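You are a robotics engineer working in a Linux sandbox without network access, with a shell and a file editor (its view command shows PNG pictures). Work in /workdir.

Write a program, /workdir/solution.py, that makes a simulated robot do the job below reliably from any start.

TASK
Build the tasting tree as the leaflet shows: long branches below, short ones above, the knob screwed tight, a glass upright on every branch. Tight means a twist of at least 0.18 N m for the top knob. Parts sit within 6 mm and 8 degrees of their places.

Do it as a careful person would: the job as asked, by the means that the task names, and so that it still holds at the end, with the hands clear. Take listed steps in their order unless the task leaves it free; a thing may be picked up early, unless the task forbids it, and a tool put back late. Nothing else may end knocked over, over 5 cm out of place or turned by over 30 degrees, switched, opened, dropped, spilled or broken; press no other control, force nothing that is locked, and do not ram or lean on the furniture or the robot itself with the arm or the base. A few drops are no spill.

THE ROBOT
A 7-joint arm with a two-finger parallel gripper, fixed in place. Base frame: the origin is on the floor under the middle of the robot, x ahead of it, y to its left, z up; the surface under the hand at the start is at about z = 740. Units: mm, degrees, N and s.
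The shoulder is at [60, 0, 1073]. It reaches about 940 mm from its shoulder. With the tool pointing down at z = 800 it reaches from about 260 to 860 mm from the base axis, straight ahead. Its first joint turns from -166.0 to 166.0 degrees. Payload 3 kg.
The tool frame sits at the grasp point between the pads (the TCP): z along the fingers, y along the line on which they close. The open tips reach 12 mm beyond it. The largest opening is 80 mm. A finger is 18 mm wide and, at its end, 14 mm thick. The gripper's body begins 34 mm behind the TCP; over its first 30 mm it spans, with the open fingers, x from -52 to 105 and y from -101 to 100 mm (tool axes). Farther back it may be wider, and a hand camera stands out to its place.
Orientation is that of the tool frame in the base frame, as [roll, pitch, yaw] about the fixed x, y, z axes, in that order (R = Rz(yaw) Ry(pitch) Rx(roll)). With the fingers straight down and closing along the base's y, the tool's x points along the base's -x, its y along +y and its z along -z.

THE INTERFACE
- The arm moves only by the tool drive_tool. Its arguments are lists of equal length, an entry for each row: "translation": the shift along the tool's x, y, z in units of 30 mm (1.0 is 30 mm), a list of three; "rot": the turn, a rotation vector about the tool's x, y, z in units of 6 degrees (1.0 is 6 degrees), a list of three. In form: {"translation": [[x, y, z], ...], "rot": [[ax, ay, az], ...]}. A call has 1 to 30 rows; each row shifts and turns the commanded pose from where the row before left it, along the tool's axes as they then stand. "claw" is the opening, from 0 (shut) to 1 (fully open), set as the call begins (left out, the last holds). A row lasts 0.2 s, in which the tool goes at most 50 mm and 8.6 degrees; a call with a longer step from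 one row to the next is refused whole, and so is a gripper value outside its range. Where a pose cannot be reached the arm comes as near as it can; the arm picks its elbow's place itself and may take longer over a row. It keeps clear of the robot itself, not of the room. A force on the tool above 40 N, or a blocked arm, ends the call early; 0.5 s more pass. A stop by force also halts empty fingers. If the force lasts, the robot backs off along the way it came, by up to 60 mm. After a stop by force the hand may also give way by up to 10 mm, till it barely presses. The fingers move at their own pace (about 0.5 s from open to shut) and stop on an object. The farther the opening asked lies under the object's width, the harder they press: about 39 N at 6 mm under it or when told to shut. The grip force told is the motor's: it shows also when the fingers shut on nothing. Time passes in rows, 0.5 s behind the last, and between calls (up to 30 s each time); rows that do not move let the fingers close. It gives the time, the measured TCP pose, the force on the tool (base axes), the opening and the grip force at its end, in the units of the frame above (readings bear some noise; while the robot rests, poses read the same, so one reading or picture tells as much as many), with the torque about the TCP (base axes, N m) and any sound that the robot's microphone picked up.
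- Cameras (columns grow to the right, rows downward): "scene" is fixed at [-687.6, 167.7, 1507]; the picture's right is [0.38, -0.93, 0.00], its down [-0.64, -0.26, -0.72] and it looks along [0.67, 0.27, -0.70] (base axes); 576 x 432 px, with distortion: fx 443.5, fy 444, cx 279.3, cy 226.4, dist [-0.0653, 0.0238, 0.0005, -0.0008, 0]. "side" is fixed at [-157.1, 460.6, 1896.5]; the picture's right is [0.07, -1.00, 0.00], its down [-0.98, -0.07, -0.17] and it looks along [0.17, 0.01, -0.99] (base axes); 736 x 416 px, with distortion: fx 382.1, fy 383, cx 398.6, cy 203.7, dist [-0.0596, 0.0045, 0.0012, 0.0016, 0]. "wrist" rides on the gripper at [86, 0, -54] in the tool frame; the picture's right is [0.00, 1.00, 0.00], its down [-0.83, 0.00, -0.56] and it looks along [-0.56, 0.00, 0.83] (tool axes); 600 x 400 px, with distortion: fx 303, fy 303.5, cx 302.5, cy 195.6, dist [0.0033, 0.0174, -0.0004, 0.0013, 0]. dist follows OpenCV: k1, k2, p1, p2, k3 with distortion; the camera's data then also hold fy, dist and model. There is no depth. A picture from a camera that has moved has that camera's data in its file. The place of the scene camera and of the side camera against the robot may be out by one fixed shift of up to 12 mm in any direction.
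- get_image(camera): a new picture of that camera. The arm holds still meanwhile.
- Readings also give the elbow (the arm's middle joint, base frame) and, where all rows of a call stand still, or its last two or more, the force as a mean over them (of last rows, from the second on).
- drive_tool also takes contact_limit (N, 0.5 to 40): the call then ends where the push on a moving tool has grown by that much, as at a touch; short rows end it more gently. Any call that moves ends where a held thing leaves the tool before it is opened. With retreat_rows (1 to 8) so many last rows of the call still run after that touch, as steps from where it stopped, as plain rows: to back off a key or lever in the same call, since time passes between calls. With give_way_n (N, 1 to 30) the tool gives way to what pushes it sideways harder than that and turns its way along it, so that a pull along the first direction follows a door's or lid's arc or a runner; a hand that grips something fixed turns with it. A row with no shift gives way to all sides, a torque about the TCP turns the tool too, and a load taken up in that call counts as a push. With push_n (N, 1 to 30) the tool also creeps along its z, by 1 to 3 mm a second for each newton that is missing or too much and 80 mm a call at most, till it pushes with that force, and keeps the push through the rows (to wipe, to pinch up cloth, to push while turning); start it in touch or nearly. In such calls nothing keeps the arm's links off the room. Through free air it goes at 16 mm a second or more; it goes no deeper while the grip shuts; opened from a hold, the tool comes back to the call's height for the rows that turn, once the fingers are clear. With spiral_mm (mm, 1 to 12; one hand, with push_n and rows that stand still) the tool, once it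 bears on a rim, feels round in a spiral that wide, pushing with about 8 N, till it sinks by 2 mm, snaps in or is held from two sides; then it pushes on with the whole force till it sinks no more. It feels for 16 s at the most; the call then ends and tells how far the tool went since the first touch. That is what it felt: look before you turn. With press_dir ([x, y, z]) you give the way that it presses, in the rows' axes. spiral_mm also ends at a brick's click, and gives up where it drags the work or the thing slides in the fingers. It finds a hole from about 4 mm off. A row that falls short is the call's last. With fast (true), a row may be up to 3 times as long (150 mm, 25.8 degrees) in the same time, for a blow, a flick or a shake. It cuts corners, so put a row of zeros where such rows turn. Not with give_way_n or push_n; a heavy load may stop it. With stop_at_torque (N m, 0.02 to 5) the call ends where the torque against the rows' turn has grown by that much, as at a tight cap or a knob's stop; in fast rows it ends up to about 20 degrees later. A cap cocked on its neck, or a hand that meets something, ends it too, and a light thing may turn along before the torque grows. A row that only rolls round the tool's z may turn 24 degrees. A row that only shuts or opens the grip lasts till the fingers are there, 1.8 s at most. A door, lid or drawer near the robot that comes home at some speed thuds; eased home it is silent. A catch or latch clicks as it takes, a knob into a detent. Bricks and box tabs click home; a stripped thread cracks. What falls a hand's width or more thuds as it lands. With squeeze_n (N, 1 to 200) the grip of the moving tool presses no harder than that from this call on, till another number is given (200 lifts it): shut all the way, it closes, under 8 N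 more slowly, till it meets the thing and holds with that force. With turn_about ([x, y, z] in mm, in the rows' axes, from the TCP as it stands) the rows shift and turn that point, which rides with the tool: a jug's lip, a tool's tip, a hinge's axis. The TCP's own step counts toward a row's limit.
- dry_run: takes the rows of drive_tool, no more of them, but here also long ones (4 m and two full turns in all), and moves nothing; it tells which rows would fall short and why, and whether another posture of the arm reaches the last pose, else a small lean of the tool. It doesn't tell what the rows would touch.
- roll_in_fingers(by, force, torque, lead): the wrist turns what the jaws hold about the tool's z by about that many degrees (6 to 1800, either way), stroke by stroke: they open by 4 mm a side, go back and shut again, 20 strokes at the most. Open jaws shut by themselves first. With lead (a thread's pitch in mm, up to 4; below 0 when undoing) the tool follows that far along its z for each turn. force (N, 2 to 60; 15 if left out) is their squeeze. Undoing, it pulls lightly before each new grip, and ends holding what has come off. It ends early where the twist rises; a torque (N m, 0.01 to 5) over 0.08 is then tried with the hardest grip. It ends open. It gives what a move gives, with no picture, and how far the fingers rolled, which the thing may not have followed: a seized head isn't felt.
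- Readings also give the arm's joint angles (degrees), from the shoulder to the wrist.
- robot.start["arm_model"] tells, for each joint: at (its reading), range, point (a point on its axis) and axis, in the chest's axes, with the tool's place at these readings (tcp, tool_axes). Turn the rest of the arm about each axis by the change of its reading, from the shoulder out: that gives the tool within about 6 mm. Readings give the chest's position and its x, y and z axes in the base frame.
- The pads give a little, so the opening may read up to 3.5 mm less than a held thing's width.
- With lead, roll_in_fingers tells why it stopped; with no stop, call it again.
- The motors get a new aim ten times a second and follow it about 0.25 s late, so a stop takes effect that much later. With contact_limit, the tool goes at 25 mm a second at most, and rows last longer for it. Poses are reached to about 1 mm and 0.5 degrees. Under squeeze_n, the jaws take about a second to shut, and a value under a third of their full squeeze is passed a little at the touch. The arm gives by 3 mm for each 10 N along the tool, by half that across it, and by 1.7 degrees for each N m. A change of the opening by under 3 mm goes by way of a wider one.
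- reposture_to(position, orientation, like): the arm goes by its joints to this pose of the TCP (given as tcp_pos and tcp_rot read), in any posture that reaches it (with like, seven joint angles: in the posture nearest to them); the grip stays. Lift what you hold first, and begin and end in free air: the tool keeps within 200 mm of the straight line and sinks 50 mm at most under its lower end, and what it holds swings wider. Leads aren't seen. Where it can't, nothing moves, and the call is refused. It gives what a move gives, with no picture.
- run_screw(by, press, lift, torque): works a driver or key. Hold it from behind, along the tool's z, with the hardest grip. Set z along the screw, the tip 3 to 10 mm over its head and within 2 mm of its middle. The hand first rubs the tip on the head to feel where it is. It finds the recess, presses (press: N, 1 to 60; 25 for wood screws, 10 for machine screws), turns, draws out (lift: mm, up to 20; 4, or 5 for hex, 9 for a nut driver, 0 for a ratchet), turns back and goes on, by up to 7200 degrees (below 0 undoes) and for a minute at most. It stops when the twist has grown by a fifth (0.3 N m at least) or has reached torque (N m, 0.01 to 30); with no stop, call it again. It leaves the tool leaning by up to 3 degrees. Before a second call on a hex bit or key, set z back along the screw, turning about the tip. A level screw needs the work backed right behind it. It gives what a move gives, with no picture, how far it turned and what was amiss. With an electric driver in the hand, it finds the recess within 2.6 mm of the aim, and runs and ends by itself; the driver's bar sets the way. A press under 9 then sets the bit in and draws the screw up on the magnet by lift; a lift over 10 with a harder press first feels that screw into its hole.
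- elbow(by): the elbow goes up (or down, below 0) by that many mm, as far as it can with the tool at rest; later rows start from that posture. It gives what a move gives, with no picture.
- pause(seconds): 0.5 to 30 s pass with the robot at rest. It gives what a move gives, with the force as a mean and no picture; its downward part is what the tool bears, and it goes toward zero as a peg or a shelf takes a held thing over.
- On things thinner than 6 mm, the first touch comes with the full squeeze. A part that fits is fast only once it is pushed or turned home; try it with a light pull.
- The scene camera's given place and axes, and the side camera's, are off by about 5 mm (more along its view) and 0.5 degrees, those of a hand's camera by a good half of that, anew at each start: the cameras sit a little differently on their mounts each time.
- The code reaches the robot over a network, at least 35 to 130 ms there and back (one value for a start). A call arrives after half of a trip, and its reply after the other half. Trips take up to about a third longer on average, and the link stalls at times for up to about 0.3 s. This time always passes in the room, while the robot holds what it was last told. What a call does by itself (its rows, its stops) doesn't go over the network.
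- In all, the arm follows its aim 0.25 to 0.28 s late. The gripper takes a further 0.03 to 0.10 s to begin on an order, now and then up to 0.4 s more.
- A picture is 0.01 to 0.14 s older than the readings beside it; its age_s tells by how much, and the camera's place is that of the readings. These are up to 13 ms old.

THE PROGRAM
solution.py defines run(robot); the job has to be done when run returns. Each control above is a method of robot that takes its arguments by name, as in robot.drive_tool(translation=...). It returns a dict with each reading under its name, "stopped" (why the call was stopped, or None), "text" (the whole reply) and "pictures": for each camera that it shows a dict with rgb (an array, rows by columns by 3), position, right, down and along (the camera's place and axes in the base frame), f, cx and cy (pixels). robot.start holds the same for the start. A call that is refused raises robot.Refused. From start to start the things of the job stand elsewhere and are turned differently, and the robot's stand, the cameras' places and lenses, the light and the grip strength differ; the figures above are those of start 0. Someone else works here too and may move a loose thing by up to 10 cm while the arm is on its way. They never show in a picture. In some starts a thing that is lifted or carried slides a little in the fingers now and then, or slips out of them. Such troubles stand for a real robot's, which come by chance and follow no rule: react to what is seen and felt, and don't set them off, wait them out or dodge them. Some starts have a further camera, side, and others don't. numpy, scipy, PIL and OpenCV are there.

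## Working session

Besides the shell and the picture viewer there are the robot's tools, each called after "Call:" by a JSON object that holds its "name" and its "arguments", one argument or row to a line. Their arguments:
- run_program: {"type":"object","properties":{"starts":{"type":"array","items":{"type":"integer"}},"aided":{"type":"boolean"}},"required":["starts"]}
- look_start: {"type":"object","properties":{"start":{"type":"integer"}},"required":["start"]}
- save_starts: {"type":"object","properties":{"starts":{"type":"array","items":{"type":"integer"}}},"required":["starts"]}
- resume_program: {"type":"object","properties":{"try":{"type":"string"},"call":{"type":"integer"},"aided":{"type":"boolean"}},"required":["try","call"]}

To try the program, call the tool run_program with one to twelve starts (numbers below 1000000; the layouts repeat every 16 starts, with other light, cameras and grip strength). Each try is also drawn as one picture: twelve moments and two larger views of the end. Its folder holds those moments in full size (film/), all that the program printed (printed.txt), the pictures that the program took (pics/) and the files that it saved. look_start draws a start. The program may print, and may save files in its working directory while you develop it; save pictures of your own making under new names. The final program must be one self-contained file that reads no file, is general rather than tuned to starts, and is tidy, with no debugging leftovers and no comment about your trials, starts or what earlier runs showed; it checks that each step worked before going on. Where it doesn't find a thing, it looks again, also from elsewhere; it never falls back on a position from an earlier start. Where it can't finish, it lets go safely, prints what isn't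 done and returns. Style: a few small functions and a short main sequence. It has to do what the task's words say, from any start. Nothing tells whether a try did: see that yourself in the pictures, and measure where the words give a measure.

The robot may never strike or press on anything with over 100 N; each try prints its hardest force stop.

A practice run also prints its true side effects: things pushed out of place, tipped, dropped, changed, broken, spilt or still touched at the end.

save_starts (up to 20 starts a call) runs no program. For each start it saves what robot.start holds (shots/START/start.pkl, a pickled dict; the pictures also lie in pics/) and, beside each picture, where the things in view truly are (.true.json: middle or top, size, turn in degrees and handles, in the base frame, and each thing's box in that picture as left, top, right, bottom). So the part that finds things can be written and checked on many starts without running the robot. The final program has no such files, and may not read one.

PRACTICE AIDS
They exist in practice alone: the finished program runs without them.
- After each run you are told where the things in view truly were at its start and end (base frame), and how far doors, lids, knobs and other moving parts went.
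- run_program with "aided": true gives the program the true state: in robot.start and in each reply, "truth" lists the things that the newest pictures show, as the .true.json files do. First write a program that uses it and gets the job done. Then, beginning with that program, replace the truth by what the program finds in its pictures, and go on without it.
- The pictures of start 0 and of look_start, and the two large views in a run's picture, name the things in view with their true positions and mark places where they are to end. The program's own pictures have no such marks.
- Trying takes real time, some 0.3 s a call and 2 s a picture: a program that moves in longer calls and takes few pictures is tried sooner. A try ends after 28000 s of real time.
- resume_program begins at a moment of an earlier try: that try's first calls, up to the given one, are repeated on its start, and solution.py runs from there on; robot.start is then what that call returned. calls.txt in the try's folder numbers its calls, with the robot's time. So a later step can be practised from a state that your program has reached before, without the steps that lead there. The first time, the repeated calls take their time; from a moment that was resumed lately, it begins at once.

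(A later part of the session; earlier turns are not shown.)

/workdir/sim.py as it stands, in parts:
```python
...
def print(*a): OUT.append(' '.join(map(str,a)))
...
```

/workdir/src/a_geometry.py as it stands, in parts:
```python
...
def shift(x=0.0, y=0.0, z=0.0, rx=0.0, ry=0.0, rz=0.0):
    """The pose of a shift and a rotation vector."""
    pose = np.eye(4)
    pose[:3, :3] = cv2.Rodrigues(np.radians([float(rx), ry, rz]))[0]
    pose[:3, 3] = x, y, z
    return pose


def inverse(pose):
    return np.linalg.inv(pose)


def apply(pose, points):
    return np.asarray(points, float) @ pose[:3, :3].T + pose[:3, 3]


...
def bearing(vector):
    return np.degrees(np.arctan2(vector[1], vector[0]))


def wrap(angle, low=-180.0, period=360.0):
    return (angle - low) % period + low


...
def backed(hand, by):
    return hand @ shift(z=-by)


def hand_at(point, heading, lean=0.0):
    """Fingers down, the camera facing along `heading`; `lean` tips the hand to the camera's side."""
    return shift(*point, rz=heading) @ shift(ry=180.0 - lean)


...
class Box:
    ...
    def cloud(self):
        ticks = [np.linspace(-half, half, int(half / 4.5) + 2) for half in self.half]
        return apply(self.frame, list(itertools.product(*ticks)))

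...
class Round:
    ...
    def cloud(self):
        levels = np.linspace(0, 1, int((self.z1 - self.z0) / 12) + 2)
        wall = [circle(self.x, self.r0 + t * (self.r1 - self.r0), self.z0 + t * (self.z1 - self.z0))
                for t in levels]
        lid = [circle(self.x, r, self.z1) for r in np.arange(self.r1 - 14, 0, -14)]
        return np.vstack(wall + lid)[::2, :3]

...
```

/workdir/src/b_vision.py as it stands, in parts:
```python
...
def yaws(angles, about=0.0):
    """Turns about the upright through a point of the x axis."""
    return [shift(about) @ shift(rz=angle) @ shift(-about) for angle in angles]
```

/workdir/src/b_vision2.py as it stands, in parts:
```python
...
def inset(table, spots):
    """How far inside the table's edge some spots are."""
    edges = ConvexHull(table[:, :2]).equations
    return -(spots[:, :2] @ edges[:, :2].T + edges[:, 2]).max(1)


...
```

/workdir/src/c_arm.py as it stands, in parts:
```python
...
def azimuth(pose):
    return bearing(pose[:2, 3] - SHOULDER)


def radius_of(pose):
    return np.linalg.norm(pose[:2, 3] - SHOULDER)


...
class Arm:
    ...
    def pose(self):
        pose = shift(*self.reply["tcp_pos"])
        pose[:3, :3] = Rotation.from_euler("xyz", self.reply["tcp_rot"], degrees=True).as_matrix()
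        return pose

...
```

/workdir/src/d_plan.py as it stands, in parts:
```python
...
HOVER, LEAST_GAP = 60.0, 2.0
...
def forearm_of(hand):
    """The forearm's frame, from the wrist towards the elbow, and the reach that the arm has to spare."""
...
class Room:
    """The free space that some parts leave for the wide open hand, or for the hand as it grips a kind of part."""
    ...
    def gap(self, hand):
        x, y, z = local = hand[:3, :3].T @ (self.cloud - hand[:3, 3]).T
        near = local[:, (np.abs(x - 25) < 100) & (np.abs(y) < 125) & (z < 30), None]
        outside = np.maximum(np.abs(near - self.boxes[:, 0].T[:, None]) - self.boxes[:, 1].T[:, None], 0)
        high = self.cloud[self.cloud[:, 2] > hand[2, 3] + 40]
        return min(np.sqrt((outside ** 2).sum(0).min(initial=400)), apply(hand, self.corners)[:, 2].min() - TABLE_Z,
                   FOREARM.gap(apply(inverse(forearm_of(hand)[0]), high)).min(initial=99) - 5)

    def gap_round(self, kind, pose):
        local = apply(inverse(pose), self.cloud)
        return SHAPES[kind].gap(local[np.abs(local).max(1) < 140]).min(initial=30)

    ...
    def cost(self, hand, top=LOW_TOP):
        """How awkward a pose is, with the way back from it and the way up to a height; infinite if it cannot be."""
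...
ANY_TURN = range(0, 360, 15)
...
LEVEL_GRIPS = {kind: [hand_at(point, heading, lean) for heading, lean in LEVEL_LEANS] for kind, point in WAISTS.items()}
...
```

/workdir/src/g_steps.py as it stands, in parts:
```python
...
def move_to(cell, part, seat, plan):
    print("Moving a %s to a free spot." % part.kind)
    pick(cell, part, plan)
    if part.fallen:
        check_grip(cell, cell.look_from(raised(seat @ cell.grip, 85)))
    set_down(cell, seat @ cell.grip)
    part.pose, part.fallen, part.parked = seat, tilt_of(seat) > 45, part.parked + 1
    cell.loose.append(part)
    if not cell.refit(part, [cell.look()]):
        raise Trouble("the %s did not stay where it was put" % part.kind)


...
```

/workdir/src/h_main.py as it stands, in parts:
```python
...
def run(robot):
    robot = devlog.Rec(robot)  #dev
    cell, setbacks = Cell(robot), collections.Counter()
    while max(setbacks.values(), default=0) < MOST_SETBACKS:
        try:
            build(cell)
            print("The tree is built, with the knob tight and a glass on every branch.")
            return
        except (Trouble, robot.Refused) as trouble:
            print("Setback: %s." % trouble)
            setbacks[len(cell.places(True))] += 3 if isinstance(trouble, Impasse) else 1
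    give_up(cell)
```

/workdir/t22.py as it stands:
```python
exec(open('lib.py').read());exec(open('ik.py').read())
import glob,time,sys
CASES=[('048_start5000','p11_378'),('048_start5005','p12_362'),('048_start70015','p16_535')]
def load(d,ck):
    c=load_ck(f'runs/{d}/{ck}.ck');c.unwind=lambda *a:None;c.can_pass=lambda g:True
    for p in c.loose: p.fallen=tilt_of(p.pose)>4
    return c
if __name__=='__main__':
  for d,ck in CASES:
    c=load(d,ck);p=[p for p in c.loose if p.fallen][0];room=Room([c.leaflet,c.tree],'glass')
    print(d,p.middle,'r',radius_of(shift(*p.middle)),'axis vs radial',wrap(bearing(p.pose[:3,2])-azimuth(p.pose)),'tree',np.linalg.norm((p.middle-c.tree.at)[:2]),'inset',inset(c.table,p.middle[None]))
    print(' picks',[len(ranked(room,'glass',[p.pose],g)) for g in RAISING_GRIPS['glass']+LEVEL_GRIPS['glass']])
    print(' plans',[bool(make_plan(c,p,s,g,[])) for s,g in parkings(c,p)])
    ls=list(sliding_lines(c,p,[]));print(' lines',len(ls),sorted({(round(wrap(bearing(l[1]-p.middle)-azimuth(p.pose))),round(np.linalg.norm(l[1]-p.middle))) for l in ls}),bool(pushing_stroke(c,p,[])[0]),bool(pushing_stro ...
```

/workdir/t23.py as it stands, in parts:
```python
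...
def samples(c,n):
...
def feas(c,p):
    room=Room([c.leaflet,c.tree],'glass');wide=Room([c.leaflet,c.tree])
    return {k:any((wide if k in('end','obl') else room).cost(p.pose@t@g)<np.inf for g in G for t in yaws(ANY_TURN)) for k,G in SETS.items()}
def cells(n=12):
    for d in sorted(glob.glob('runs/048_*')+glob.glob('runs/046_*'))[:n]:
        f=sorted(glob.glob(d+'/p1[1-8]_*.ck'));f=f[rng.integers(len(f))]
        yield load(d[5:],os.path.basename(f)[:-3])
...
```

```bash
cd /workdir; cat devtail.py | head -50; grep -h "^ *fallen" runs/048_*/printed.txt | head -30; cat ik.py | head -30
```

```text
"dev helpers, exec'd after the sources"
import sys,pickle,os,time
sys.path.insert(0,'/workdir')
import devlog
np.set_printoptions(precision=2,suppress=True,linewidth=170)
CELL=[None]
T0=time.time()
def save(cell,name=None):
    name=name or 'p%d_%d'%(len(cell.places(True)),cell.robot.n);P=[p for p in [cell.leaflet,cell.tree,cell.held]+cell.loose]
    pickle.dump(dict(st={k:getattr(cell,k) for k in('drift','mount','table','grip','origin')},parts=[p and (p.kind,p.pose) for p in P],places=[p.pose for s in cell.steps for p in s],aim=cell.arm.aim),open(name+'.ck','wb'))
    print('CK',name,'call',cell.robot.n,'t',cell.arm.reply['clock'],'real',round(time.time()-T0))
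def trace(tag,part,trial,views,others):
    sc=support(trial,views,others);print(f'  {tag} {part.kind} #{SHOT[0]}',six(inverse(part.pose)@trial.pose),f'{sc[0]:.2f}/{sc[1]}');shot(views[-1],[trial],others)
def six(p): return np.r_[p[:3,3],turn_of(p)]
def tell(cell,tag,ref=None):
    r=cell.arm.reply;a=cell.arm
    print(tag,'t',r['clock'],'F',a.force,'w',r['gripper_width'],'g',r['gripper_force'],'' if ref is None else np.r_[(a.pose-ref)[:3,3],turn_of(inverse(ref)@a.pose)],(r['stopped'] or '')[11:50],{k[:150]:v for k,v in r.items() if k not in KNOWN and not k.startswith('stopped in')} or '')
KNOWN={'clock','tcp_pos','tcp_rot','wrist_force','torque','gripper_width','gripper_force','joint angles','elbow','stopped','text','pictures','truth','mean force','chest position','chest axes','stops so far',"joints allow a turn about the tool's z of"}
SHOT=[0]
def shot(view,parts,others=None):
    im=(255*(view.lens['rgb'][:,:,::-1]/255.)**.7).astype(np.uint8).copy()
    for p in parts:
        for u in view.outline(p,parts if others is None else others)[1]: cv2.circle(im,tuple(np.round(u*16).astype(int).tolist()),8,(255,0,255),-1,cv2.LINE_AA,4)
    cv2.imwrite('shot%03d.jpg'%SHOT[0],im);SHOT[0]+=1
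  fallen glass #126 [  36.02  -15.67    4.31 -109.03   23.    118.33] 0.69/467
  fallen glass #91 [  31.37  -13.93    3.99 -110.11   21.48  119.38] 0.72/404
  fallen glass #137 [  34.58  -16.2     3.51 -109.64   21.27  119.88] 0.69/311
  fallen glass #148 [  33.94  -15.48    3.82 -109.89   21.68  119.29] 0.72/310
  fallen glass #159 [  34.63  -16.51    4.04 -110.12   21.61  119.23] 0.73/310
  fallen glass #89 [  41.97    9.21   -9.36  114.09   13.09 -125.77] 0.71/448
  fallen glass #130 [  38.58    8.84  -16.4   114.36   13.04 -125.64] 0.72/442
  fallen glass #141 [  38.14    8.45  -16.76  114.35   12.92 -125.77] 0.72/444
  fallen glass #152 [  38.65    8.32  -17.47  113.83   12.59 -126.49] 0.72/443
  fallen glass #102 [  39.45    9.47    4.84  116.99   11.19 -125.6 ] 0.71/465
  fallen glass #129 [-33.71  -5.04   3.8   -4.02  84.74   4.4 ] 0.76/484
  fallen glass #150 [-33.98  -4.27   3.96  -3.99  85.14   4.34] 0.75/484
  fallen glass #161 [-34.08  -4.09   3.78  -3.93  84.9    4.29] 0.76/484
  fallen glass #172 [-33.73  -4.4    4.01  -3.94  85.42   4.27] 0.75/484
"offline IK from the arm model"
from scipy.optimize import least_squares
import pickle,devlog
AM=pickle.load(open('/workdir/runs/007_start0/log.pkl','rb'))[2]['arm_model']
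def fk(q):
    T=np.eye(4)
    for a,at,p,ax in zip(q,AM['at'],AM['point'],AM['axis']):
        ax=np.array(ax)/np.linalg.norm(ax)
        T=T@shift(*p)@shift(0,0,0,*(ax*(a-at)))@shift(*-np.array(p))
    H=np.eye(4);H[:3,:3]=np.array(AM['tool_axes']).T;H[:3,3]=AM['tcp']
    return shift(z=1073)@T@H
RG=np.array(AM['range'])
def ik(hand,q0=None,w3=0.02):
    q0=np.array([azimuth(hand),30,0,90,0,70,-wrist_turn(hand)] if q0 is None else q0,float);q0=np.clip(q0,RG[:,0]+1,RG[:,1]-1)
    def f(q):
        e=inverse(hand)@fk(q);return np.r_[e[:3,3],4*turn_of(e),w3*q[2]]
    s=least_squares(f,q0,bounds=(RG[:,0],RG[:,1]));return s.x,np.linalg.norm(s.fun[:6])
def load_ck(f):
    d=pickle.load(open(f,'rb'))
    class R: start=dict(tcp_pos=[0,0,0],tcp_rot=[0,0,0])
    c=Cell(R);P=[p and Part(*p) for p in d['parts']];c.leaflet,c.tree,c.held,c.loose=P[0],P[1],P[2],P[3:]
    for k,v in d['st'].items(): setattr(c,k,v)
    for pl,po in zip([p for s in c.steps for p in s],d['places']): c.fill(pl,po)
    c.arm.aim=d['aim'];return c
```

```bash
cd /workdir; for d in runs/048_* runs/046_*; do echo "== $d"; grep -E "^Setback|^Moving|^Pushing|^  fallen|^Not done|^The " $d/printed.txt | cut -c1-60 | uniq -c | tr '\n' ';' | sed 's/  */ /g; s/Setback: //g; s/ to a free spot//g' | cut -c1-700; echo; done
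```

```text
== runs/048_start123458
 1 Moving a hub.; 1 the long branch is not where it was.; 1 Moving a long branch.; 1 Moving a short branch.; 1 the short branch has moved too far in the fingers.; 1 a move was stopped: stopped in row 10: the held thi; 1 fallen glass #126 [ 36.02 -15.67 4.31 -109.03 23. ; 1 Moving a glass.; 1 The tree is built, with the knob tight and a glass on every ;

== runs/048_start27180
 1 Moving a short branch.; 1 Moving a hub.; 1 The tree is built, with the knob tight and a glass on every ;

== runs/048_start31418
 1 Moving a short branch.; 1 Moving a knob.; 1 a move was stopped: stopped in row 18: the held thi; 1 Moving a hub.; 1 the long branch has moved too far in the fingers.; 1 a move was stopped: stopped in row 12: the held thi; 1 Moving a sleeve.; 1 Moving a glass.; 1 The tree is built, with the knob tight and a glass on every ;

== runs/048_start5000
 2 Moving a short branch.; 1 Moving a hub.; 1 Moving a glass.; 1 the glass is not where it was.; 1 Moving a short branch.; 1 a move was stopped: stopped in row 12: the held thi; 1 fallen glass #91 [ 31.37 -13.93 3.99 -110.11 21.48 ; 1 found no glass that can be brought to the tree.; 1 fallen glass #137 [ 34.58 -16.2 3.51 -109.64 21.27; 1 found no glass that can be brought to the tree.; 1 fallen glass #148 [ 33.94 -15.48 3.82 -109.89 21.68; 1 found no glass that can be brought to the tree.; 1 fallen glass #159 [ 34.63 -16.51 4.04 -110.12 21.61; 1 found no glass that can be brought to the tree.; 1 Not done: 1 x glass not in place.;

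== runs/048_start5001
 1 Moving a long branch.; 1 a move was stopped: stopped in row 9: the held thin; 1 Moving a long branch.; 1 a move was stopped: stopped in row 14: the held thi; 1 a move was stopped: stopped in row 15: the held thi; 1 a move was stopped: stopped in row 9: the held thin; 1 a move was stopped: stopped in row 8: the held thin; 1 Moving a short branch.; 1 The tree is built, with the knob tight and a glass on every ;

== runs/048_start5003
 1 Moving a hub.; 1 The tree is built, with the knob tight and a glass on every ;

== runs/048_start5005
 1 Moving a sleeve.; 1 a move was stopped: stopped in row 8: the held thin; 1 a move was stopped: stopped in row 11: the held thi; 1 fallen glass #89 [ 41.97 9.21 -9.36 114.09 13.09 ; 1 found no glass that can be brought to the tree.; 1 fallen glass #130 [ 38.58 8.84 -16.4 114.36 13.04; 1 found no glass that can be brought to the tree.; 1 fallen glass #141 [ 38.14 8.45 -16.76 114.35 12.92; 1 found no glass that can be brought to the tree.; 1 fallen glass #152 [ 38.65 8.32 -17.47 113.83 12.59; 1 found no glass that can be brought to the tree.; 1 Not done: 1 x glass not in place.;

== runs/048_start5013
 1 Moving a short branch.; 1 a move was stopped: stopped in row 18: the held thi; 1 Moving a sleeve.; 1 Moving a short branch.; 1 a move was stopped: stopped in row 8: the held thin; 1 fallen glass #102 [ 39.45 9.47 4.84 116.99 11.19; 1 Moving a glass.; 1 The tree is built, with the knob tight and a glass on every ;

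== runs/048_start60014
 1 Moving a knob.; 1 Moving a long branch.; 1 The tree is built, with the knob tight and a glass on every ;

== runs/048_start70015
 1 Moving a hub.; 1 Moving a glass.; 1 a move was stopped: stopped in row 14: the held thi; 1 Moving a glass.; 1 a move was stopped: stopped in row 12: the held thi; 1 a move was stopped: stopped in row 8: the held thin; 1 a move was stopped: stopped in row 14: the held thi; 1 fallen glass #129 [-33.71 -5.04 3.8 -4.02 84.74 4.; 1 found no glass that can be brought to the tree.; 1 fallen glass #150 [-33.98 -4.27 3.96 -3.99 85.14 4.; 1 found no glass that can be brought to the tree.; 1 fallen glass #161 [-34.08 -4.09 3.78 -3.93 84.9 4.; 1 found no glass that can be brought to the tree.; 1 fallen glass #172 [-33.73 -4.4 4.01 -3.94 85.42 4.; 1 found no glass that can be brought to the tree.; 1 N

== runs/048_start80000
 1 Moving a knob.; 1 a move was stopped: stopped in row 7: the held thin; 1 a move was stopped: stopped in row 10: the held thi; 1 The tree is built, with the knob tight and a glass on every ;

== runs/048_start90001
 1 Moving a short branch.; 1 Moving a long branch.; 1 The tree is built, with the knob tight and a glass on every ;

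== runs/046_start100
 1 The tree is built, with the knob tight and a glass on every ;

== runs/046_start102
 1 Moving a sleeve.; 1 Moving a glass.; 1 the glass is not where it was.; 1 Moving a long branch.; 1 The tree is built, with the knob tight and a glass on every ;

== runs/046_start103
 1 Moving a glass.; 1 a move was stopped: stopped in row 7: the held thin; 1 Moving a short branch.; 1 a move was stopped: stopped in row 7: the held thin; 1 The tree is built, with the knob tight and a glass on every ;

== runs/046_start106
 1 Moving a short branch.; 1 Moving a knob.; 1 Moving a hub.; 1 Moving a sleeve.; 1 Moving a glass.; 1 The tree is built, with the knob tight and a glass on every ;

== runs/046_start92
 1 Moving a short branch.; 1 Moving a hub.; 1 the long branch is not where it was.; 1 Moving a long branch.; 1 The tree is built, with the knob tight and a glass on every ;

== runs/046_start93
 1 Moving a sleeve.; 1 The tree is built, with the knob tight and a glass on every ;

== runs/046_start94
 1 Moving a knob.; 1 Moving a long branch.; 1 a move was stopped: stopped in row 8: the held thin; 1 The tree is built, with the knob tight and a glass on every ;

== runs/046_start95
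 1 the foot did not stay in its place.; 1 Moving a glass.; 1 Moving the foot to where the tree has room.; 1 The tree is built, with the knob tight and a glass on every ;

== runs/046_start96
 1 Moving a knob.; 1 the long branch is not where it was.; 1 Moving a long branch.; 1 the sleeve does not sit in its place.; 1 The tree is built, with the knob tight and a glass on every ;

== runs/046_start97
 1 Moving a short branch.; 1 Moving a long branch.; 1 The tree is built, with the knob tight and a glass on every ;

== runs/046_start98
 1 the foot did not stay in its place.; 1 Moving a hub.; 1 the long branch is not where it was.; 1 Moving a long branch.; 1 Moving a short branch.; 1 The tree is built, with the knob tight and a glass on every ;

== runs/046_start99
 1 Moving a short branch.; 1 Moving a glass.; 1 a move was stopped: stopped in row 15: the held thi; 1 a move was stopped: stopped in row 10: the held thi; 1 fallen glass #102 [-29.3 15.53 3.68 24.2 81.79 -26.; 2 Moving a glass.; 1 The tree is built, with the knob tight and a glass on every ;
```

```bash
cd /workdir; cat > t24.py <<'EOF'
exec(open('t23.py').read().split("if __name__=='__main__':\n    for d,ck")[0])
def admits(room,hand): 
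    f,spare=forearm_of(hand)
    return spare>0 and -f[:3,2]@hand[:3,2]>-0.2 and room.gap(hand)>LEAST_GAP
def enters(room,hand):
    return all(admits(room,backed(hand,by)) for by in (0,20,40)) and room.cost(backed(hand,HOVER))<np.inf
def pinches(part):
    axis=bearing(part.pose[:3,2]);L=part.shape.cloud[:,2].max()
    for lean in (0,-20,20,-38,32,-52):
        for flip in (0,180):
            for share,turn,back in ((.5,0,2),(.2,0,2),(.85,0,2),(.5,90,20),(.5,25,2),(.5,-25,2),(.3,20,2),(.3,-20,2),(.7,20,2),(.7,-20,2)):
                yield (share,turn,lean),backed(hand_at(apply(part.pose,[0,0,share*L]),axis+turn+flip,lean),back)
def free_ways(c,part,room):
    ways=[apply(shift(rz=bearing(part.pose[:3,2])+t),[20,0,0]) for t in range(0,360,15)]
    least=min(room.gap_round(part.kind,part.pose),2)-2
    for k in range(1,13):
        ways=[w for w in ways if room.gap_round(part.kind,shift(*k*w)@part.pose)>least]
        if k%2==0:
            for w in ways:
                if inset(c.table,(part.middle+k*w)[None])[0]>70: yield k*w
def grippable(room,part,way):
    return any(room.cost(shift(*way)@part.pose@t@g)<35 for g in LEVEL_GRIPS[part.kind] for t in yaws(ANY_TURN))
def drag(c,part):
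    room=Room([c.leaflet,c.tree]);gr=Room([c.leaflet,c.tree],part.kind)
    P=[(n,h) for n,h in pinches(part) if enters(room,h)]
    if not P: return 'nopinch'
    for way in free_ways(c,part,room):
        if grippable(gr,part,way):
            for n,h in P:
                if all(admits(room,shift(*way*t)@h) for t in np.linspace(1,0,8,endpoint=False)) and enters(room,shift(*way)@h): return n,round(np.linalg.norm(way))
    return 'noway %d'%len(P)
if __name__=='__main__':
    for d,ck in CASES:
        c=load(d,ck);p=[p for p in c.loose if p.fallen][0];print(d,drag(c,p))
    R=collections.Counter()
    for c in cells(24):
        for p in samples(c,10):
            f=feas(c,p)
            if f['raise'] or f['level']: R['direct']+=1;continue
            t=time.time();r=drag(c,p);k='drag' if not isinstance(r,str) else r[:5]+str(f['end']);R[k]+=1
            if k=='drag': R[r[0][:2]]+=1
            else: print(r,p.hit,round(radius_of(shift(*p.middle))),'az',round(azimuth(p.pose)),'tree',round(np.linalg.norm((p.middle-c.tree.at)[:2])),'leaf',apply(inverse(c.leaflet.pose),p.middle)[:2].round(),[k for k in f if f[k]],round(time.time()-t,1),flush=True)
    print(R)
EOF
time python t24.py
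```

```text
048_start5000 ((0.5, 90, 0), 80)
048_start5005 ((0.5, 90, 20), 40)
048_start70015 nopinch
nopinch True 464 az 86 tree 111 leaf [-363.  -49.] [] 0.1
nopinch False 882 az 70 tree 363 leaf [ -19. -356.] [] 0.0
nopinch True 429 az 81 tree 101 leaf [-294.    6.] [] 0.2
nopinch False 643 az 76 tree 152 leaf [-81. -12.] ['end'] 0.2
nopinch True 433 az 92 tree 119 leaf [-290.  155.] [] 0.2
nopinch True 582 az 89 tree 101 leaf [-137.  132.] [] 0.2
nopinch True 695 az 80 tree 192 leaf [-23.  29.] [] 0.2
nopinch True 711 az 86 tree 151 leaf [-42.  50.] [] 0.2
nopinch True 683 az 80 tree 117 leaf [-75.  33.] [] 0.2
nopinch True 682 az 65 tree 121 leaf [-178. -175.] [] 0.2
nopinch False 840 az 68 tree 225 leaf [ -72. -187.] [] 0.0
nopinch True 694 az 69 tree 106 leaf [-212. -145.] [] 0.1
nopinch True 688 az 84 tree 109 leaf [-107.   94.] [] 0.2
nopinch True 697 az 64 tree 102 leaf [-143.  -75.] [] 0.2
nopinch True 768 az 80 tree 153 leaf [-34.  44.] [] 0.1
nopinch True 880 az 71 tree 204 leaf [ -44. -152.] [] 0.0
nopinch False 712 az 82 tree 120 leaf [-180.   15.] [] 0.2
nopinch False 759 az 58 tree 158 leaf [-212. -246.] [] 0.1
nopinch True 825 az 68 tree 150 leaf [-101. -152.] [] 0.1
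nopinch True 669 az 100 tree 103 leaf [-103.    3.] [] 0.2
nopinch False 699 az 88 tree 136 leaf [-62. -89.] [] 0.2
nopinch True 647 az 89 tree 101 leaf [-65.  70.] [] 0.2
nopinch False 478 az 100 tree 120 leaf [-239.  168.] ['end'] 0.1
nopinch False 708 az 46 tree 119 leaf [-139.  -27.] [] 0.2
nopinch True 462 az 48 tree 130 leaf [-385.    3.] ['end'] 0.1
nopinch True 709 az 46 tree 119 leaf [-138.  -23.] [] 0.2
nopinch False 766 az 85 tree 153 leaf [-60. -50.] [] 0.1
nopinch False 706 az 88 tree 127 leaf [-120.   10.] [] 0.2
nopinch False 721 az 54 tree 150 leaf [-130.   82.] ['end'] 0.2
nopinch True 672 az 96 tree 121 leaf [-81. 109.] [] 0.2
nopinch False 660 az 87 tree 121 leaf [-92.  21.] [] 0.2
nopinch True 662 az 89 tree 111 leaf [-89.  55.] [] 0.2
nopinch True 525 az 77 tree 117 leaf [-362.  -70.] [] 0.2
nopinch True 677 az 79 tree 136 leaf [-26.  80.] [] 0.2
nopinch True 550 az 65 tree 102 leaf [-218.  -59.] [] 0.1
nopinch True 503 az 26 tree 100 leaf [-232.  -75.] [] 0.1
nopinch False 455 az 44 tree 119 leaf [-277.  106.] [] 0.2
nopinch True 745 az 74 tree 120 leaf [-76. -40.] [] 0.2
nopinch False 782 az 67 tree 169 leaf [-58. -98.] [] 0.1
nopinch False 781 az 86 tree 151 leaf [-47. 224.] [] 0.1
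nopinch False 809 az 79 tree 177 leaf [-57.  95.] [] 0.1
nopinch False 789 az 81 tree 152 leaf [-69. 122.] [] 0.1
nopinch False 783 az 68 tree 144 leaf [-138. -134.] [] 0.1
nopinch True 668 az 80 tree 113 leaf [-219.   40.] [] 0.1
nopinch True 700 az 81 tree 104 leaf [-191.   10.] [] 0.2
nopinch True 706 az 97 tree 134 leaf [-66.  -4.] [] 0.2
nopinch True 608 az 83 tree 108 leaf [-152. -144.] [] 0.2
nopinch False 635 az 74 tree 119 leaf [-91. -18.] [] 0.2
nopinch True 541 az 69 tree 125 leaf [-194.  -49.] [] 0.1
Counter({'direct': 125, 'drag': 66, 'nopinFalse': 45, (0.5, 90): 32, (0.2, 0): 11, (0.85, 0): 8, 'nopinTrue': 4, (0.7, 20): 4, (0.5, 0): 4, (0.5, 25): 2, (0.3, -20): 2, (0.3, 20): 1, (0.7, -20): 1, (0.5, -25): 1})
real	1m17.693s
user	1m17.238s
sys	0m0.172s
```

```bash
cd /workdir; cat > t25.py <<'EOF'
exec(open('t24.py').read().split("if __name__=='__main__':\n    for d,ck in CASES:\n        c=load(d,ck);p=[p for p in c.loose if p.fallen][0];print(d,drag")[0])
LEANS=(0,-20,20,-38,32,-52)
def pinches2(part,rolls=(0,)):
    axis=bearing(part.pose[:3,2]);L=part.shape.cloud[:,2].max();own=Room([part])
    for roll in rolls:
     for lean in LEANS+(-10,10,-62,42):
        for turn in range(0,360,15):
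            for share in (.5,.2,.85):
              for back in (2,20):
                end=abs(wrap(turn,0,180)-90)<20
                if (back==20)!=end or share!=.5 and abs(wrap(turn,-90,180))>20: continue
                h=backed(hand_at(apply(part.pose,[0,0,share*L]),axis+turn,lean)@shift(rx=roll),back)
                if own.gap(h)>2: yield (share,turn%180,lean,roll),h
def pushes(part,way):
    frame=shift(*part.middle,rz=bearing(way));cloud=apply(inverse(frame),part.cloud)
    for side in (0,cloud[:,1].min()+12,cloud[:,1].max()-12):
        tail=cloud[np.abs(cloud[:,1]-side)<25,0].min()
        for lean in LEANS:
            for turn in range(0,360,30):
                yield (round(side),turn,lean),hand_at(apply(frame,[tail-22,side,8]),bearing(way)+turn,lean)
def push_plan(c,part):
    room=Room([c.leaflet,c.tree],'short branch');gr=Room([c.leaflet,c.tree],part.kind);own=Room([part],'short branch');cache={}
    for way in free_ways(c,part,room):
        k=round(bearing(way))
        if k not in cache: cache[k]=[(n,h) for n,h in pushes(part,way) if admits(room,h) and own.gap(h)>0 and enters(room,h)]
        if cache[k] and grippable(gr,part,way):
            for n,h in cache[k]:
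                if all(admits(room,shift(*way*t)@h) for t in np.linspace(1,0,8,endpoint=False)) and enters(room,shift(*way)@h): return n,round(np.linalg.norm(way)),round(wrap(bearing(way)-bearing(part.pose[:3,2])))
    return 'none',sum(map(bool,cache.values())),len(cache)
def report(c,p):
    global pinches
    old=pinches;t=time.time();pinches=pinches2;a=drag(c,p);pinches=lambda p:pinches2(p,(12,-12));b=drag(c,p) if isinstance(a,str) else '';pinches=old;t1=time.time();q=push_plan(c,p)
    print(round(radius_of(shift(*p.middle))),'tree',round(np.linalg.norm((p.middle-c.tree.at)[:2])),'leaf',apply(inverse(c.leaflet.pose),p.middle)[:2].round(),a,b,q,round(t1-t,1),round(time.time()-t1,1),flush=True)
if __name__=='__main__':
    d,ck=CASES[2];c=load(d,ck);report(c,[p for p in c.loose if p.fallen][0])
    for c in cells(24):
        for p in samples(c,10):
            f=feas(c,p)
            if not(f['raise'] or f['level']) and isinstance(drag(c,p),str): report(c,p)
EOF
time python t25.py
```

```text
828 tree 233 leaf [-140. -262.] nopinch ((0.5, 105, -38, 12), 40) ('none', 8, 24) 0.7 3.3
464 tree 111 leaf [-363.  -49.] nopinch ((0.85, 165, 20, 12), 80) ((27, 270, 20), 160, -120) 1.2 2.7
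882 tree 363 leaf [ -19. -356.] nopinch nopinch ('none', 10, 24) 0.3 2.1
429 tree 101 leaf [-294.    6.] ((0.5, 105, 32, 0), 120)  ('none', 2, 13) 1.4 4.2
643 tree 152 leaf [-81. -12.] ((0.5, 30, 10, 0), 80)  ('none', 13, 21) 1.6 8.1
433 tree 119 leaf [-290.  155.] ((0.85, 15, -52, 0), 40)  ((25, 270, 20), 80, -30) 0.5 4.7
582 tree 101 leaf [-137.  132.] ((0.5, 105, 32, 0), 120)  ('none', 1, 13) 1.8 4.4
695 tree 192 leaf [-23.  29.] noway 1 nopinch ('none', 0, 13) 3.4 4.5
711 tree 151 leaf [-42.  50.] nopinch nopinch ('none', 3, 12) 0.9 4.1
683 tree 117 leaf [-75.  33.] nopinch nopinch ('none', 0, 14) 0.9 5.0
682 tree 121 leaf [-178. -175.] nopinch nopinch ('none', 6, 16) 0.8 6.0
840 tree 225 leaf [ -72. -187.] nopinch nopinch ('none', 8, 24) 0.3 2.5
694 tree 106 leaf [-212. -145.] nopinch nopinch ('none', 0, 12) 0.7 3.2
688 tree 109 leaf [-107.   94.] nopinch nopinch ('none', 1, 13) 0.8 4.2
697 tree 102 leaf [-143.  -75.] nopinch nopinch ('none', 0, 13) 0.8 4.0
768 tree 153 leaf [-34.  44.] nopinch nopinch ('none', 0, 8) 0.7 1.6
880 tree 204 leaf [ -44. -152.] nopinch nopinch ('none', 0, 13) 0.3 0.4
712 tree 120 leaf [-180.   15.] ((0.2, 15, 32, 0), 40)  ('none', 4, 14) 0.5 4.1
759 tree 158 leaf [-212. -246.] nopinch ((0.5, 150, 20, 12), 40) ('none', 8, 18) 0.6 4.7
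825 tree 150 leaf [-101. -152.] nopinch nopinch ('none', 0, 21) 0.3 2.6
669 tree 103 leaf [-103.    3.] nopinch nopinch ('none', 1, 12) 0.8 4.0
699 tree 136 leaf [-62. -89.] nopinch nopinch ('none', 4, 10) 0.9 3.9
647 tree 101 leaf [-65.  70.] nopinch nopinch ('none', 0, 10) 0.9 3.3
478 tree 120 leaf [-239.  168.] ((0.5, 75, 20, 0), 80)  ('none', 4, 13) 0.7 3.6
708 tree 119 leaf [-139.  -27.] nopinch nopinch ('none', 3, 13) 0.7 3.8
462 tree 130 leaf [-385.    3.] ((0.5, 90, -62, 0), 120)  ('none', 9, 10) 1.0 4.7
709 tree 119 leaf [-138.  -23.] nopinch nopinch ('none', 3, 13) 0.7 3.9
766 tree 153 leaf [-60. -50.] nopinch nopinch ('none', 0, 16) 0.7 3.1
706 tree 127 leaf [-120.   10.] nopinch nopinch ('none', 3, 15) 0.8 4.9
721 tree 150 leaf [-130.   82.] ((0.5, 105, 10, 0), 40)  ('none', 11, 21) 0.6 6.6
672 tree 121 leaf [-81. 109.] nopinch nopinch ('none', 6, 17) 0.8 6.2
660 tree 121 leaf [-92.  21.] nopinch nopinch ('none', 2, 14) 0.9 4.4
662 tree 111 leaf [-89.  55.] nopinch nopinch ('none', 2, 14) 0.8 4.7
525 tree 117 leaf [-362.  -70.] ((0.5, 105, 32, 0), 80)  ((-21, 90, 20), 120, 15) 0.8 3.1
677 tree 136 leaf [-26.  80.] nopinch nopinch ('none', 0, 6) 0.9 2.1
550 tree 102 leaf [-218.  -59.] ((0.5, 90, -62, 0), 80)  ('none', 1, 10) 0.9 2.8
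503 tree 100 leaf [-232.  -75.] ((0.5, 90, -62, 0), 80)  ('none', 1, 13) 1.0 3.6
455 tree 119 leaf [-277.  106.] nopinch ((0.5, 75, 20, 12), 80) ((25, 270, 20), 80, -30) 1.4 4.0
745 tree 120 leaf [-76. -40.] nopinch nopinch ('none', 0, 14) 0.8 4.2
782 tree 169 leaf [-58. -98.] nopinch nopinch ('none', 0, 15) 0.5 2.5
781 tree 151 leaf [-47. 224.] nopinch nopinch ('none', 3, 11) 0.6 2.2
809 tree 177 leaf [-57.  95.] nopinch noway 2 ('none', 1, 14) 1.3 1.5
789 tree 152 leaf [-69. 122.] nopinch nopinch ('none', 2, 20) 0.6 3.8
783 tree 144 leaf [-138. -134.] nopinch nopinch ('none', 1, 17) 0.6 4.0
668 tree 113 leaf [-219.   40.] nopinch noway 1 ('none', 1, 1) 1.0 0.5
700 tree 104 leaf [-191.   10.] nopinch nopinch ('none', 0, 14) 0.8 4.7
706 tree 134 leaf [-66.  -4.] nopinch nopinch ('none', 1, 10) 0.9 3.2
608 tree 108 leaf [-152. -144.] nopinch nopinch ((27, 270, 20), 160, -135) 0.8 4.7
635 tree 119 leaf [-91. -18.] ((0.5, 75, 20, 0), 120)  ('none', 2, 13) 1.1 4.2
541 tree 125 leaf [-194.  -49.] nopinch nopinch ((-29, 270, -52), 80, -135) 0.7 3.0
real	5m5.543s
user	5m4.164s
sys	0m0.579s
```

```bash
cd /workdir; sed -n 140,266p src/b_vision2.py; cat x_quiet.py mk.sh
```

```text
    """Up to the wanted numbers of parts that stand on the grid besides the others, the surest first."""
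    found, parts = [], []
    for family in sorted({kind.split()[-1] for kind in wanted}):
        for place in ring_places(family, views, grid, others, 14 if family in ("branch", "glass") else 3):
            guesses = guesses_at(family, place, views, others)
            merits = merits_of(guesses, views, others)
            found += zip(merits / merits.mean(), guesses)
    for _, part in sorted(found, key=lambda pair: -pair[0] - pair[1].score / 5):
        if (part.score > SEEN and sum(other.kind == part.kind for other in parts) < wanted[part.kind]
                and not any(overlap(part, other) for other in parts + others)):
            parts.append(part)
    return parts


def clumps(points, most):
    """The middles of the largest clumps of some points."""
    spots = []
    while len(spots) < most and len(points) > 8:
        densest = points[KDTree(points).query_ball_point(points, 20, return_length=True).argmax()]
        spots.append(points[np.linalg.norm(points - densest, axis=1) < 45].mean(0))
        points = points[np.linalg.norm(points - densest, axis=1) > 70]
    return spots


def red_spots(views, points, others):
    """Where the knob's colour shows from several sides, other than on the leaflet."""
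    red, seen = tint(views, points, "red", others)
    points = points[(red > 0.55) & (seen > 2)]
    for leaflet in (other for other in others if other.kind == "leaflet"):
        points = points[leaflet.shape.gap(apply(inverse(leaflet.pose), points)) > 12]
    return clumps(points, 1)


def inset(table, spots):
    """How far inside the table's edge some spots are."""
    edges = ConvexHull(table[:, :2]).equations
    return -(spots[:, :2] @ edges[:, :2].T + edges[:, 2]).max(1)


def strange_spots(views, points, table, others):
    """Where something that is not a known part hides the table."""
    points = points[tint(views, points, "green")[0] < 0.3]
    green, count = np.zeros(len(points)), 0
    for view in views:
        eye = view.camera[:3, 3]
        behind = eye + (points - eye) * (TABLE_Z - eye[2]) / (points[:, 2:] - eye[2])
        free = view.sees(behind, others) & (inset(table, behind) > 0)
        green, count = green + free * sample(view.colours["green"], view.project(points)), count + free
    return clumps(points[(count > 2) & (green < 0.15 * count)], 3)


def at_rest(kind, roll):
    """The pose in which a part, rolled about its x axis, rests lowest on a level plane through the origin."""
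    cloud = SHAPES[kind].cloud
    poses = [shift(ry=pitch) @ shift(rx=roll) @ shift(*-cloud.mean(0)) for pitch in range(-24, 25, 2)]
    lowest = [apply(pose, cloud)[:, 2].min() for pose in poses]
    return raised(poses[np.argmax(lowest)], -max(lowest))


def resting_poses(kind, spot):
    """The poses in which a part may lie on a spot of the table, and the shifts to try on each."""
    rests = [at_rest(kind, roll) for roll in range(0, 360 if kind in DISH_AT else 181, 12)]
    return [shift(*spot, rz=heading) @ rest for rest in rests for heading in range(0, 360, 12)], mesh(28, 4)


def leaning_poses(kind, spot):
    """The poses in which a part may lean on other things, and the shifts to try on each."""
    tilts = [shift(rz=heading) @ shift(ry=tilt) @ shift(rz=-heading)
             for tilt in np.arange(0, 181 if kind == "knob" else 100 if kind in ROUND else 40, 11.25)
             for heading in np.linspace(0, 360, 1 + int(32 * np.sin(np.radians(tilt))), endpoint=False)]
    turns = [yaw @ shift(*-SHAPES[kind].cloud.mean(0)) for yaw in yaws(range(0, 360, 12) if kind in DISH_AT else [0])]
    return [shift(*spot) @ tilt @ turn for tilt in tilts for turn in turns], mesh(20, 4, np.eye(3))


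def knob_guess(poses, shifts, views, others):
    """The knob in the pose in which its head covers most red and its stem most brass."""
    stem, head = SHAPES["knob"].solids
    scores = np.zeros((len(poses), len(shifts)))
    for score, pose in zip(scores, poses):
        for solid, cover, colour in ((stem, head, "brass"), (head, stem, "red")):
            points, screens = apply(pose, solid.cloud()[::3]), others + [Part("knob", pose, Shape([cover]))]
            shown = np.hstack([sample(view.colours[colour], view.project(
                points[view.sees(points, screens)] + shifts[:, None])) for view in views])
            score += shown.sum(1) / (shown.shape[1] + 2)
    turn, place = np.unravel_index(scores.argmax(), scores.shape)
    return Part("knob", shift(*shifts[place]) @ poses[turn])


def fallen_guesses(kind, poses, shifts, views, others):
    """A few parts near the best of some poses, fitted freely to close pictures."""
    if kind == "knob":
        guesses = [knob_guess(poses, shifts, views, others)]
    else:
        guesses = [Part(kind, np.eye(4)) for _ in range(7)]
        for first, guess in enumerate(guesses):
            scan(guess, views, [], shifts, poses[first::7], blur=2.5)
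    for guess in guesses:
        fit(guess, views, others, (10,) * 6, reaches=(10, 8, 6, 4, 3))
        if kind == "hub":
            scan(guess, views, others, mesh(0, 1), yaws(range(0, 90, 3)))
        fit(guess, views, others, (3,) * 6)
    return guesses


def find_fallen(kinds, spot, level, views, others):
    """The part near a spot that close pictures show best, however it lies on a table at the level given, or None."""
    guesses = []
    for trials, place in ((resting_poses, np.r_[spot[:2], level]), (leaning_poses, spot)):
        guesses += [guess for kind in kinds for guess in fallen_guesses(kind, *trials(kind, place), views, others)
                    if guess.cloud[:, 2].min() > level - 4]
        if guesses and best_seen(guesses, views, others).score > 0.55:
            break
    if not guesses:
        return None
    part = best_seen(guesses, views, others)
    part.fallen = tilt_of(part.pose) > 4 or part.at[2] > level + 3
    if not part.fallen:
        part.pose = shift(*part.at[:2], level, rz=bearing(part.pose[:3, 0]))
    elif part.kind in ROUND:
        part.pose = shift(*part.at, rz=bearing(part.pose[:3, 2])) @ shift(ry=tilt_of(part.pose))
    return part


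def is_new(part, views, others):
    """Whether enough of a fallen part is clearly seen, and it is not one of the others over again."""
    return (part.score > (SEEN if part.kind == "knob" else 0.52) and support(part, views, others)[1] > 110
            and all(np.linalg.norm(part.middle - other.middle) > 12 for other in others))
_run=run
def run(robot):
    _run(robot);print('\n'*3000)
#!/bin/bash
# builds solution.py from the sources: "final" strips the development lines; otherwise the dev tail and experiment files are added
cd /workdir; python - "$@" <<'P'
import glob,sys
parts=[open(f).read().rstrip('\n') for f in sorted(glob.glob('src/[a-y]_*.py'))]
if sys.argv[1:]==['final']: parts=['\n'.join(l for l in p.split('\n') if not l.endswith('#dev')) for p in parts]
else: parts+=[open(f).read() for f in ['devtail.py']+sys.argv[1:]]
open('solution.py','w').write('\n\n\n'.join(parts)+'\n')
P
python -m py_compile solution.py
```

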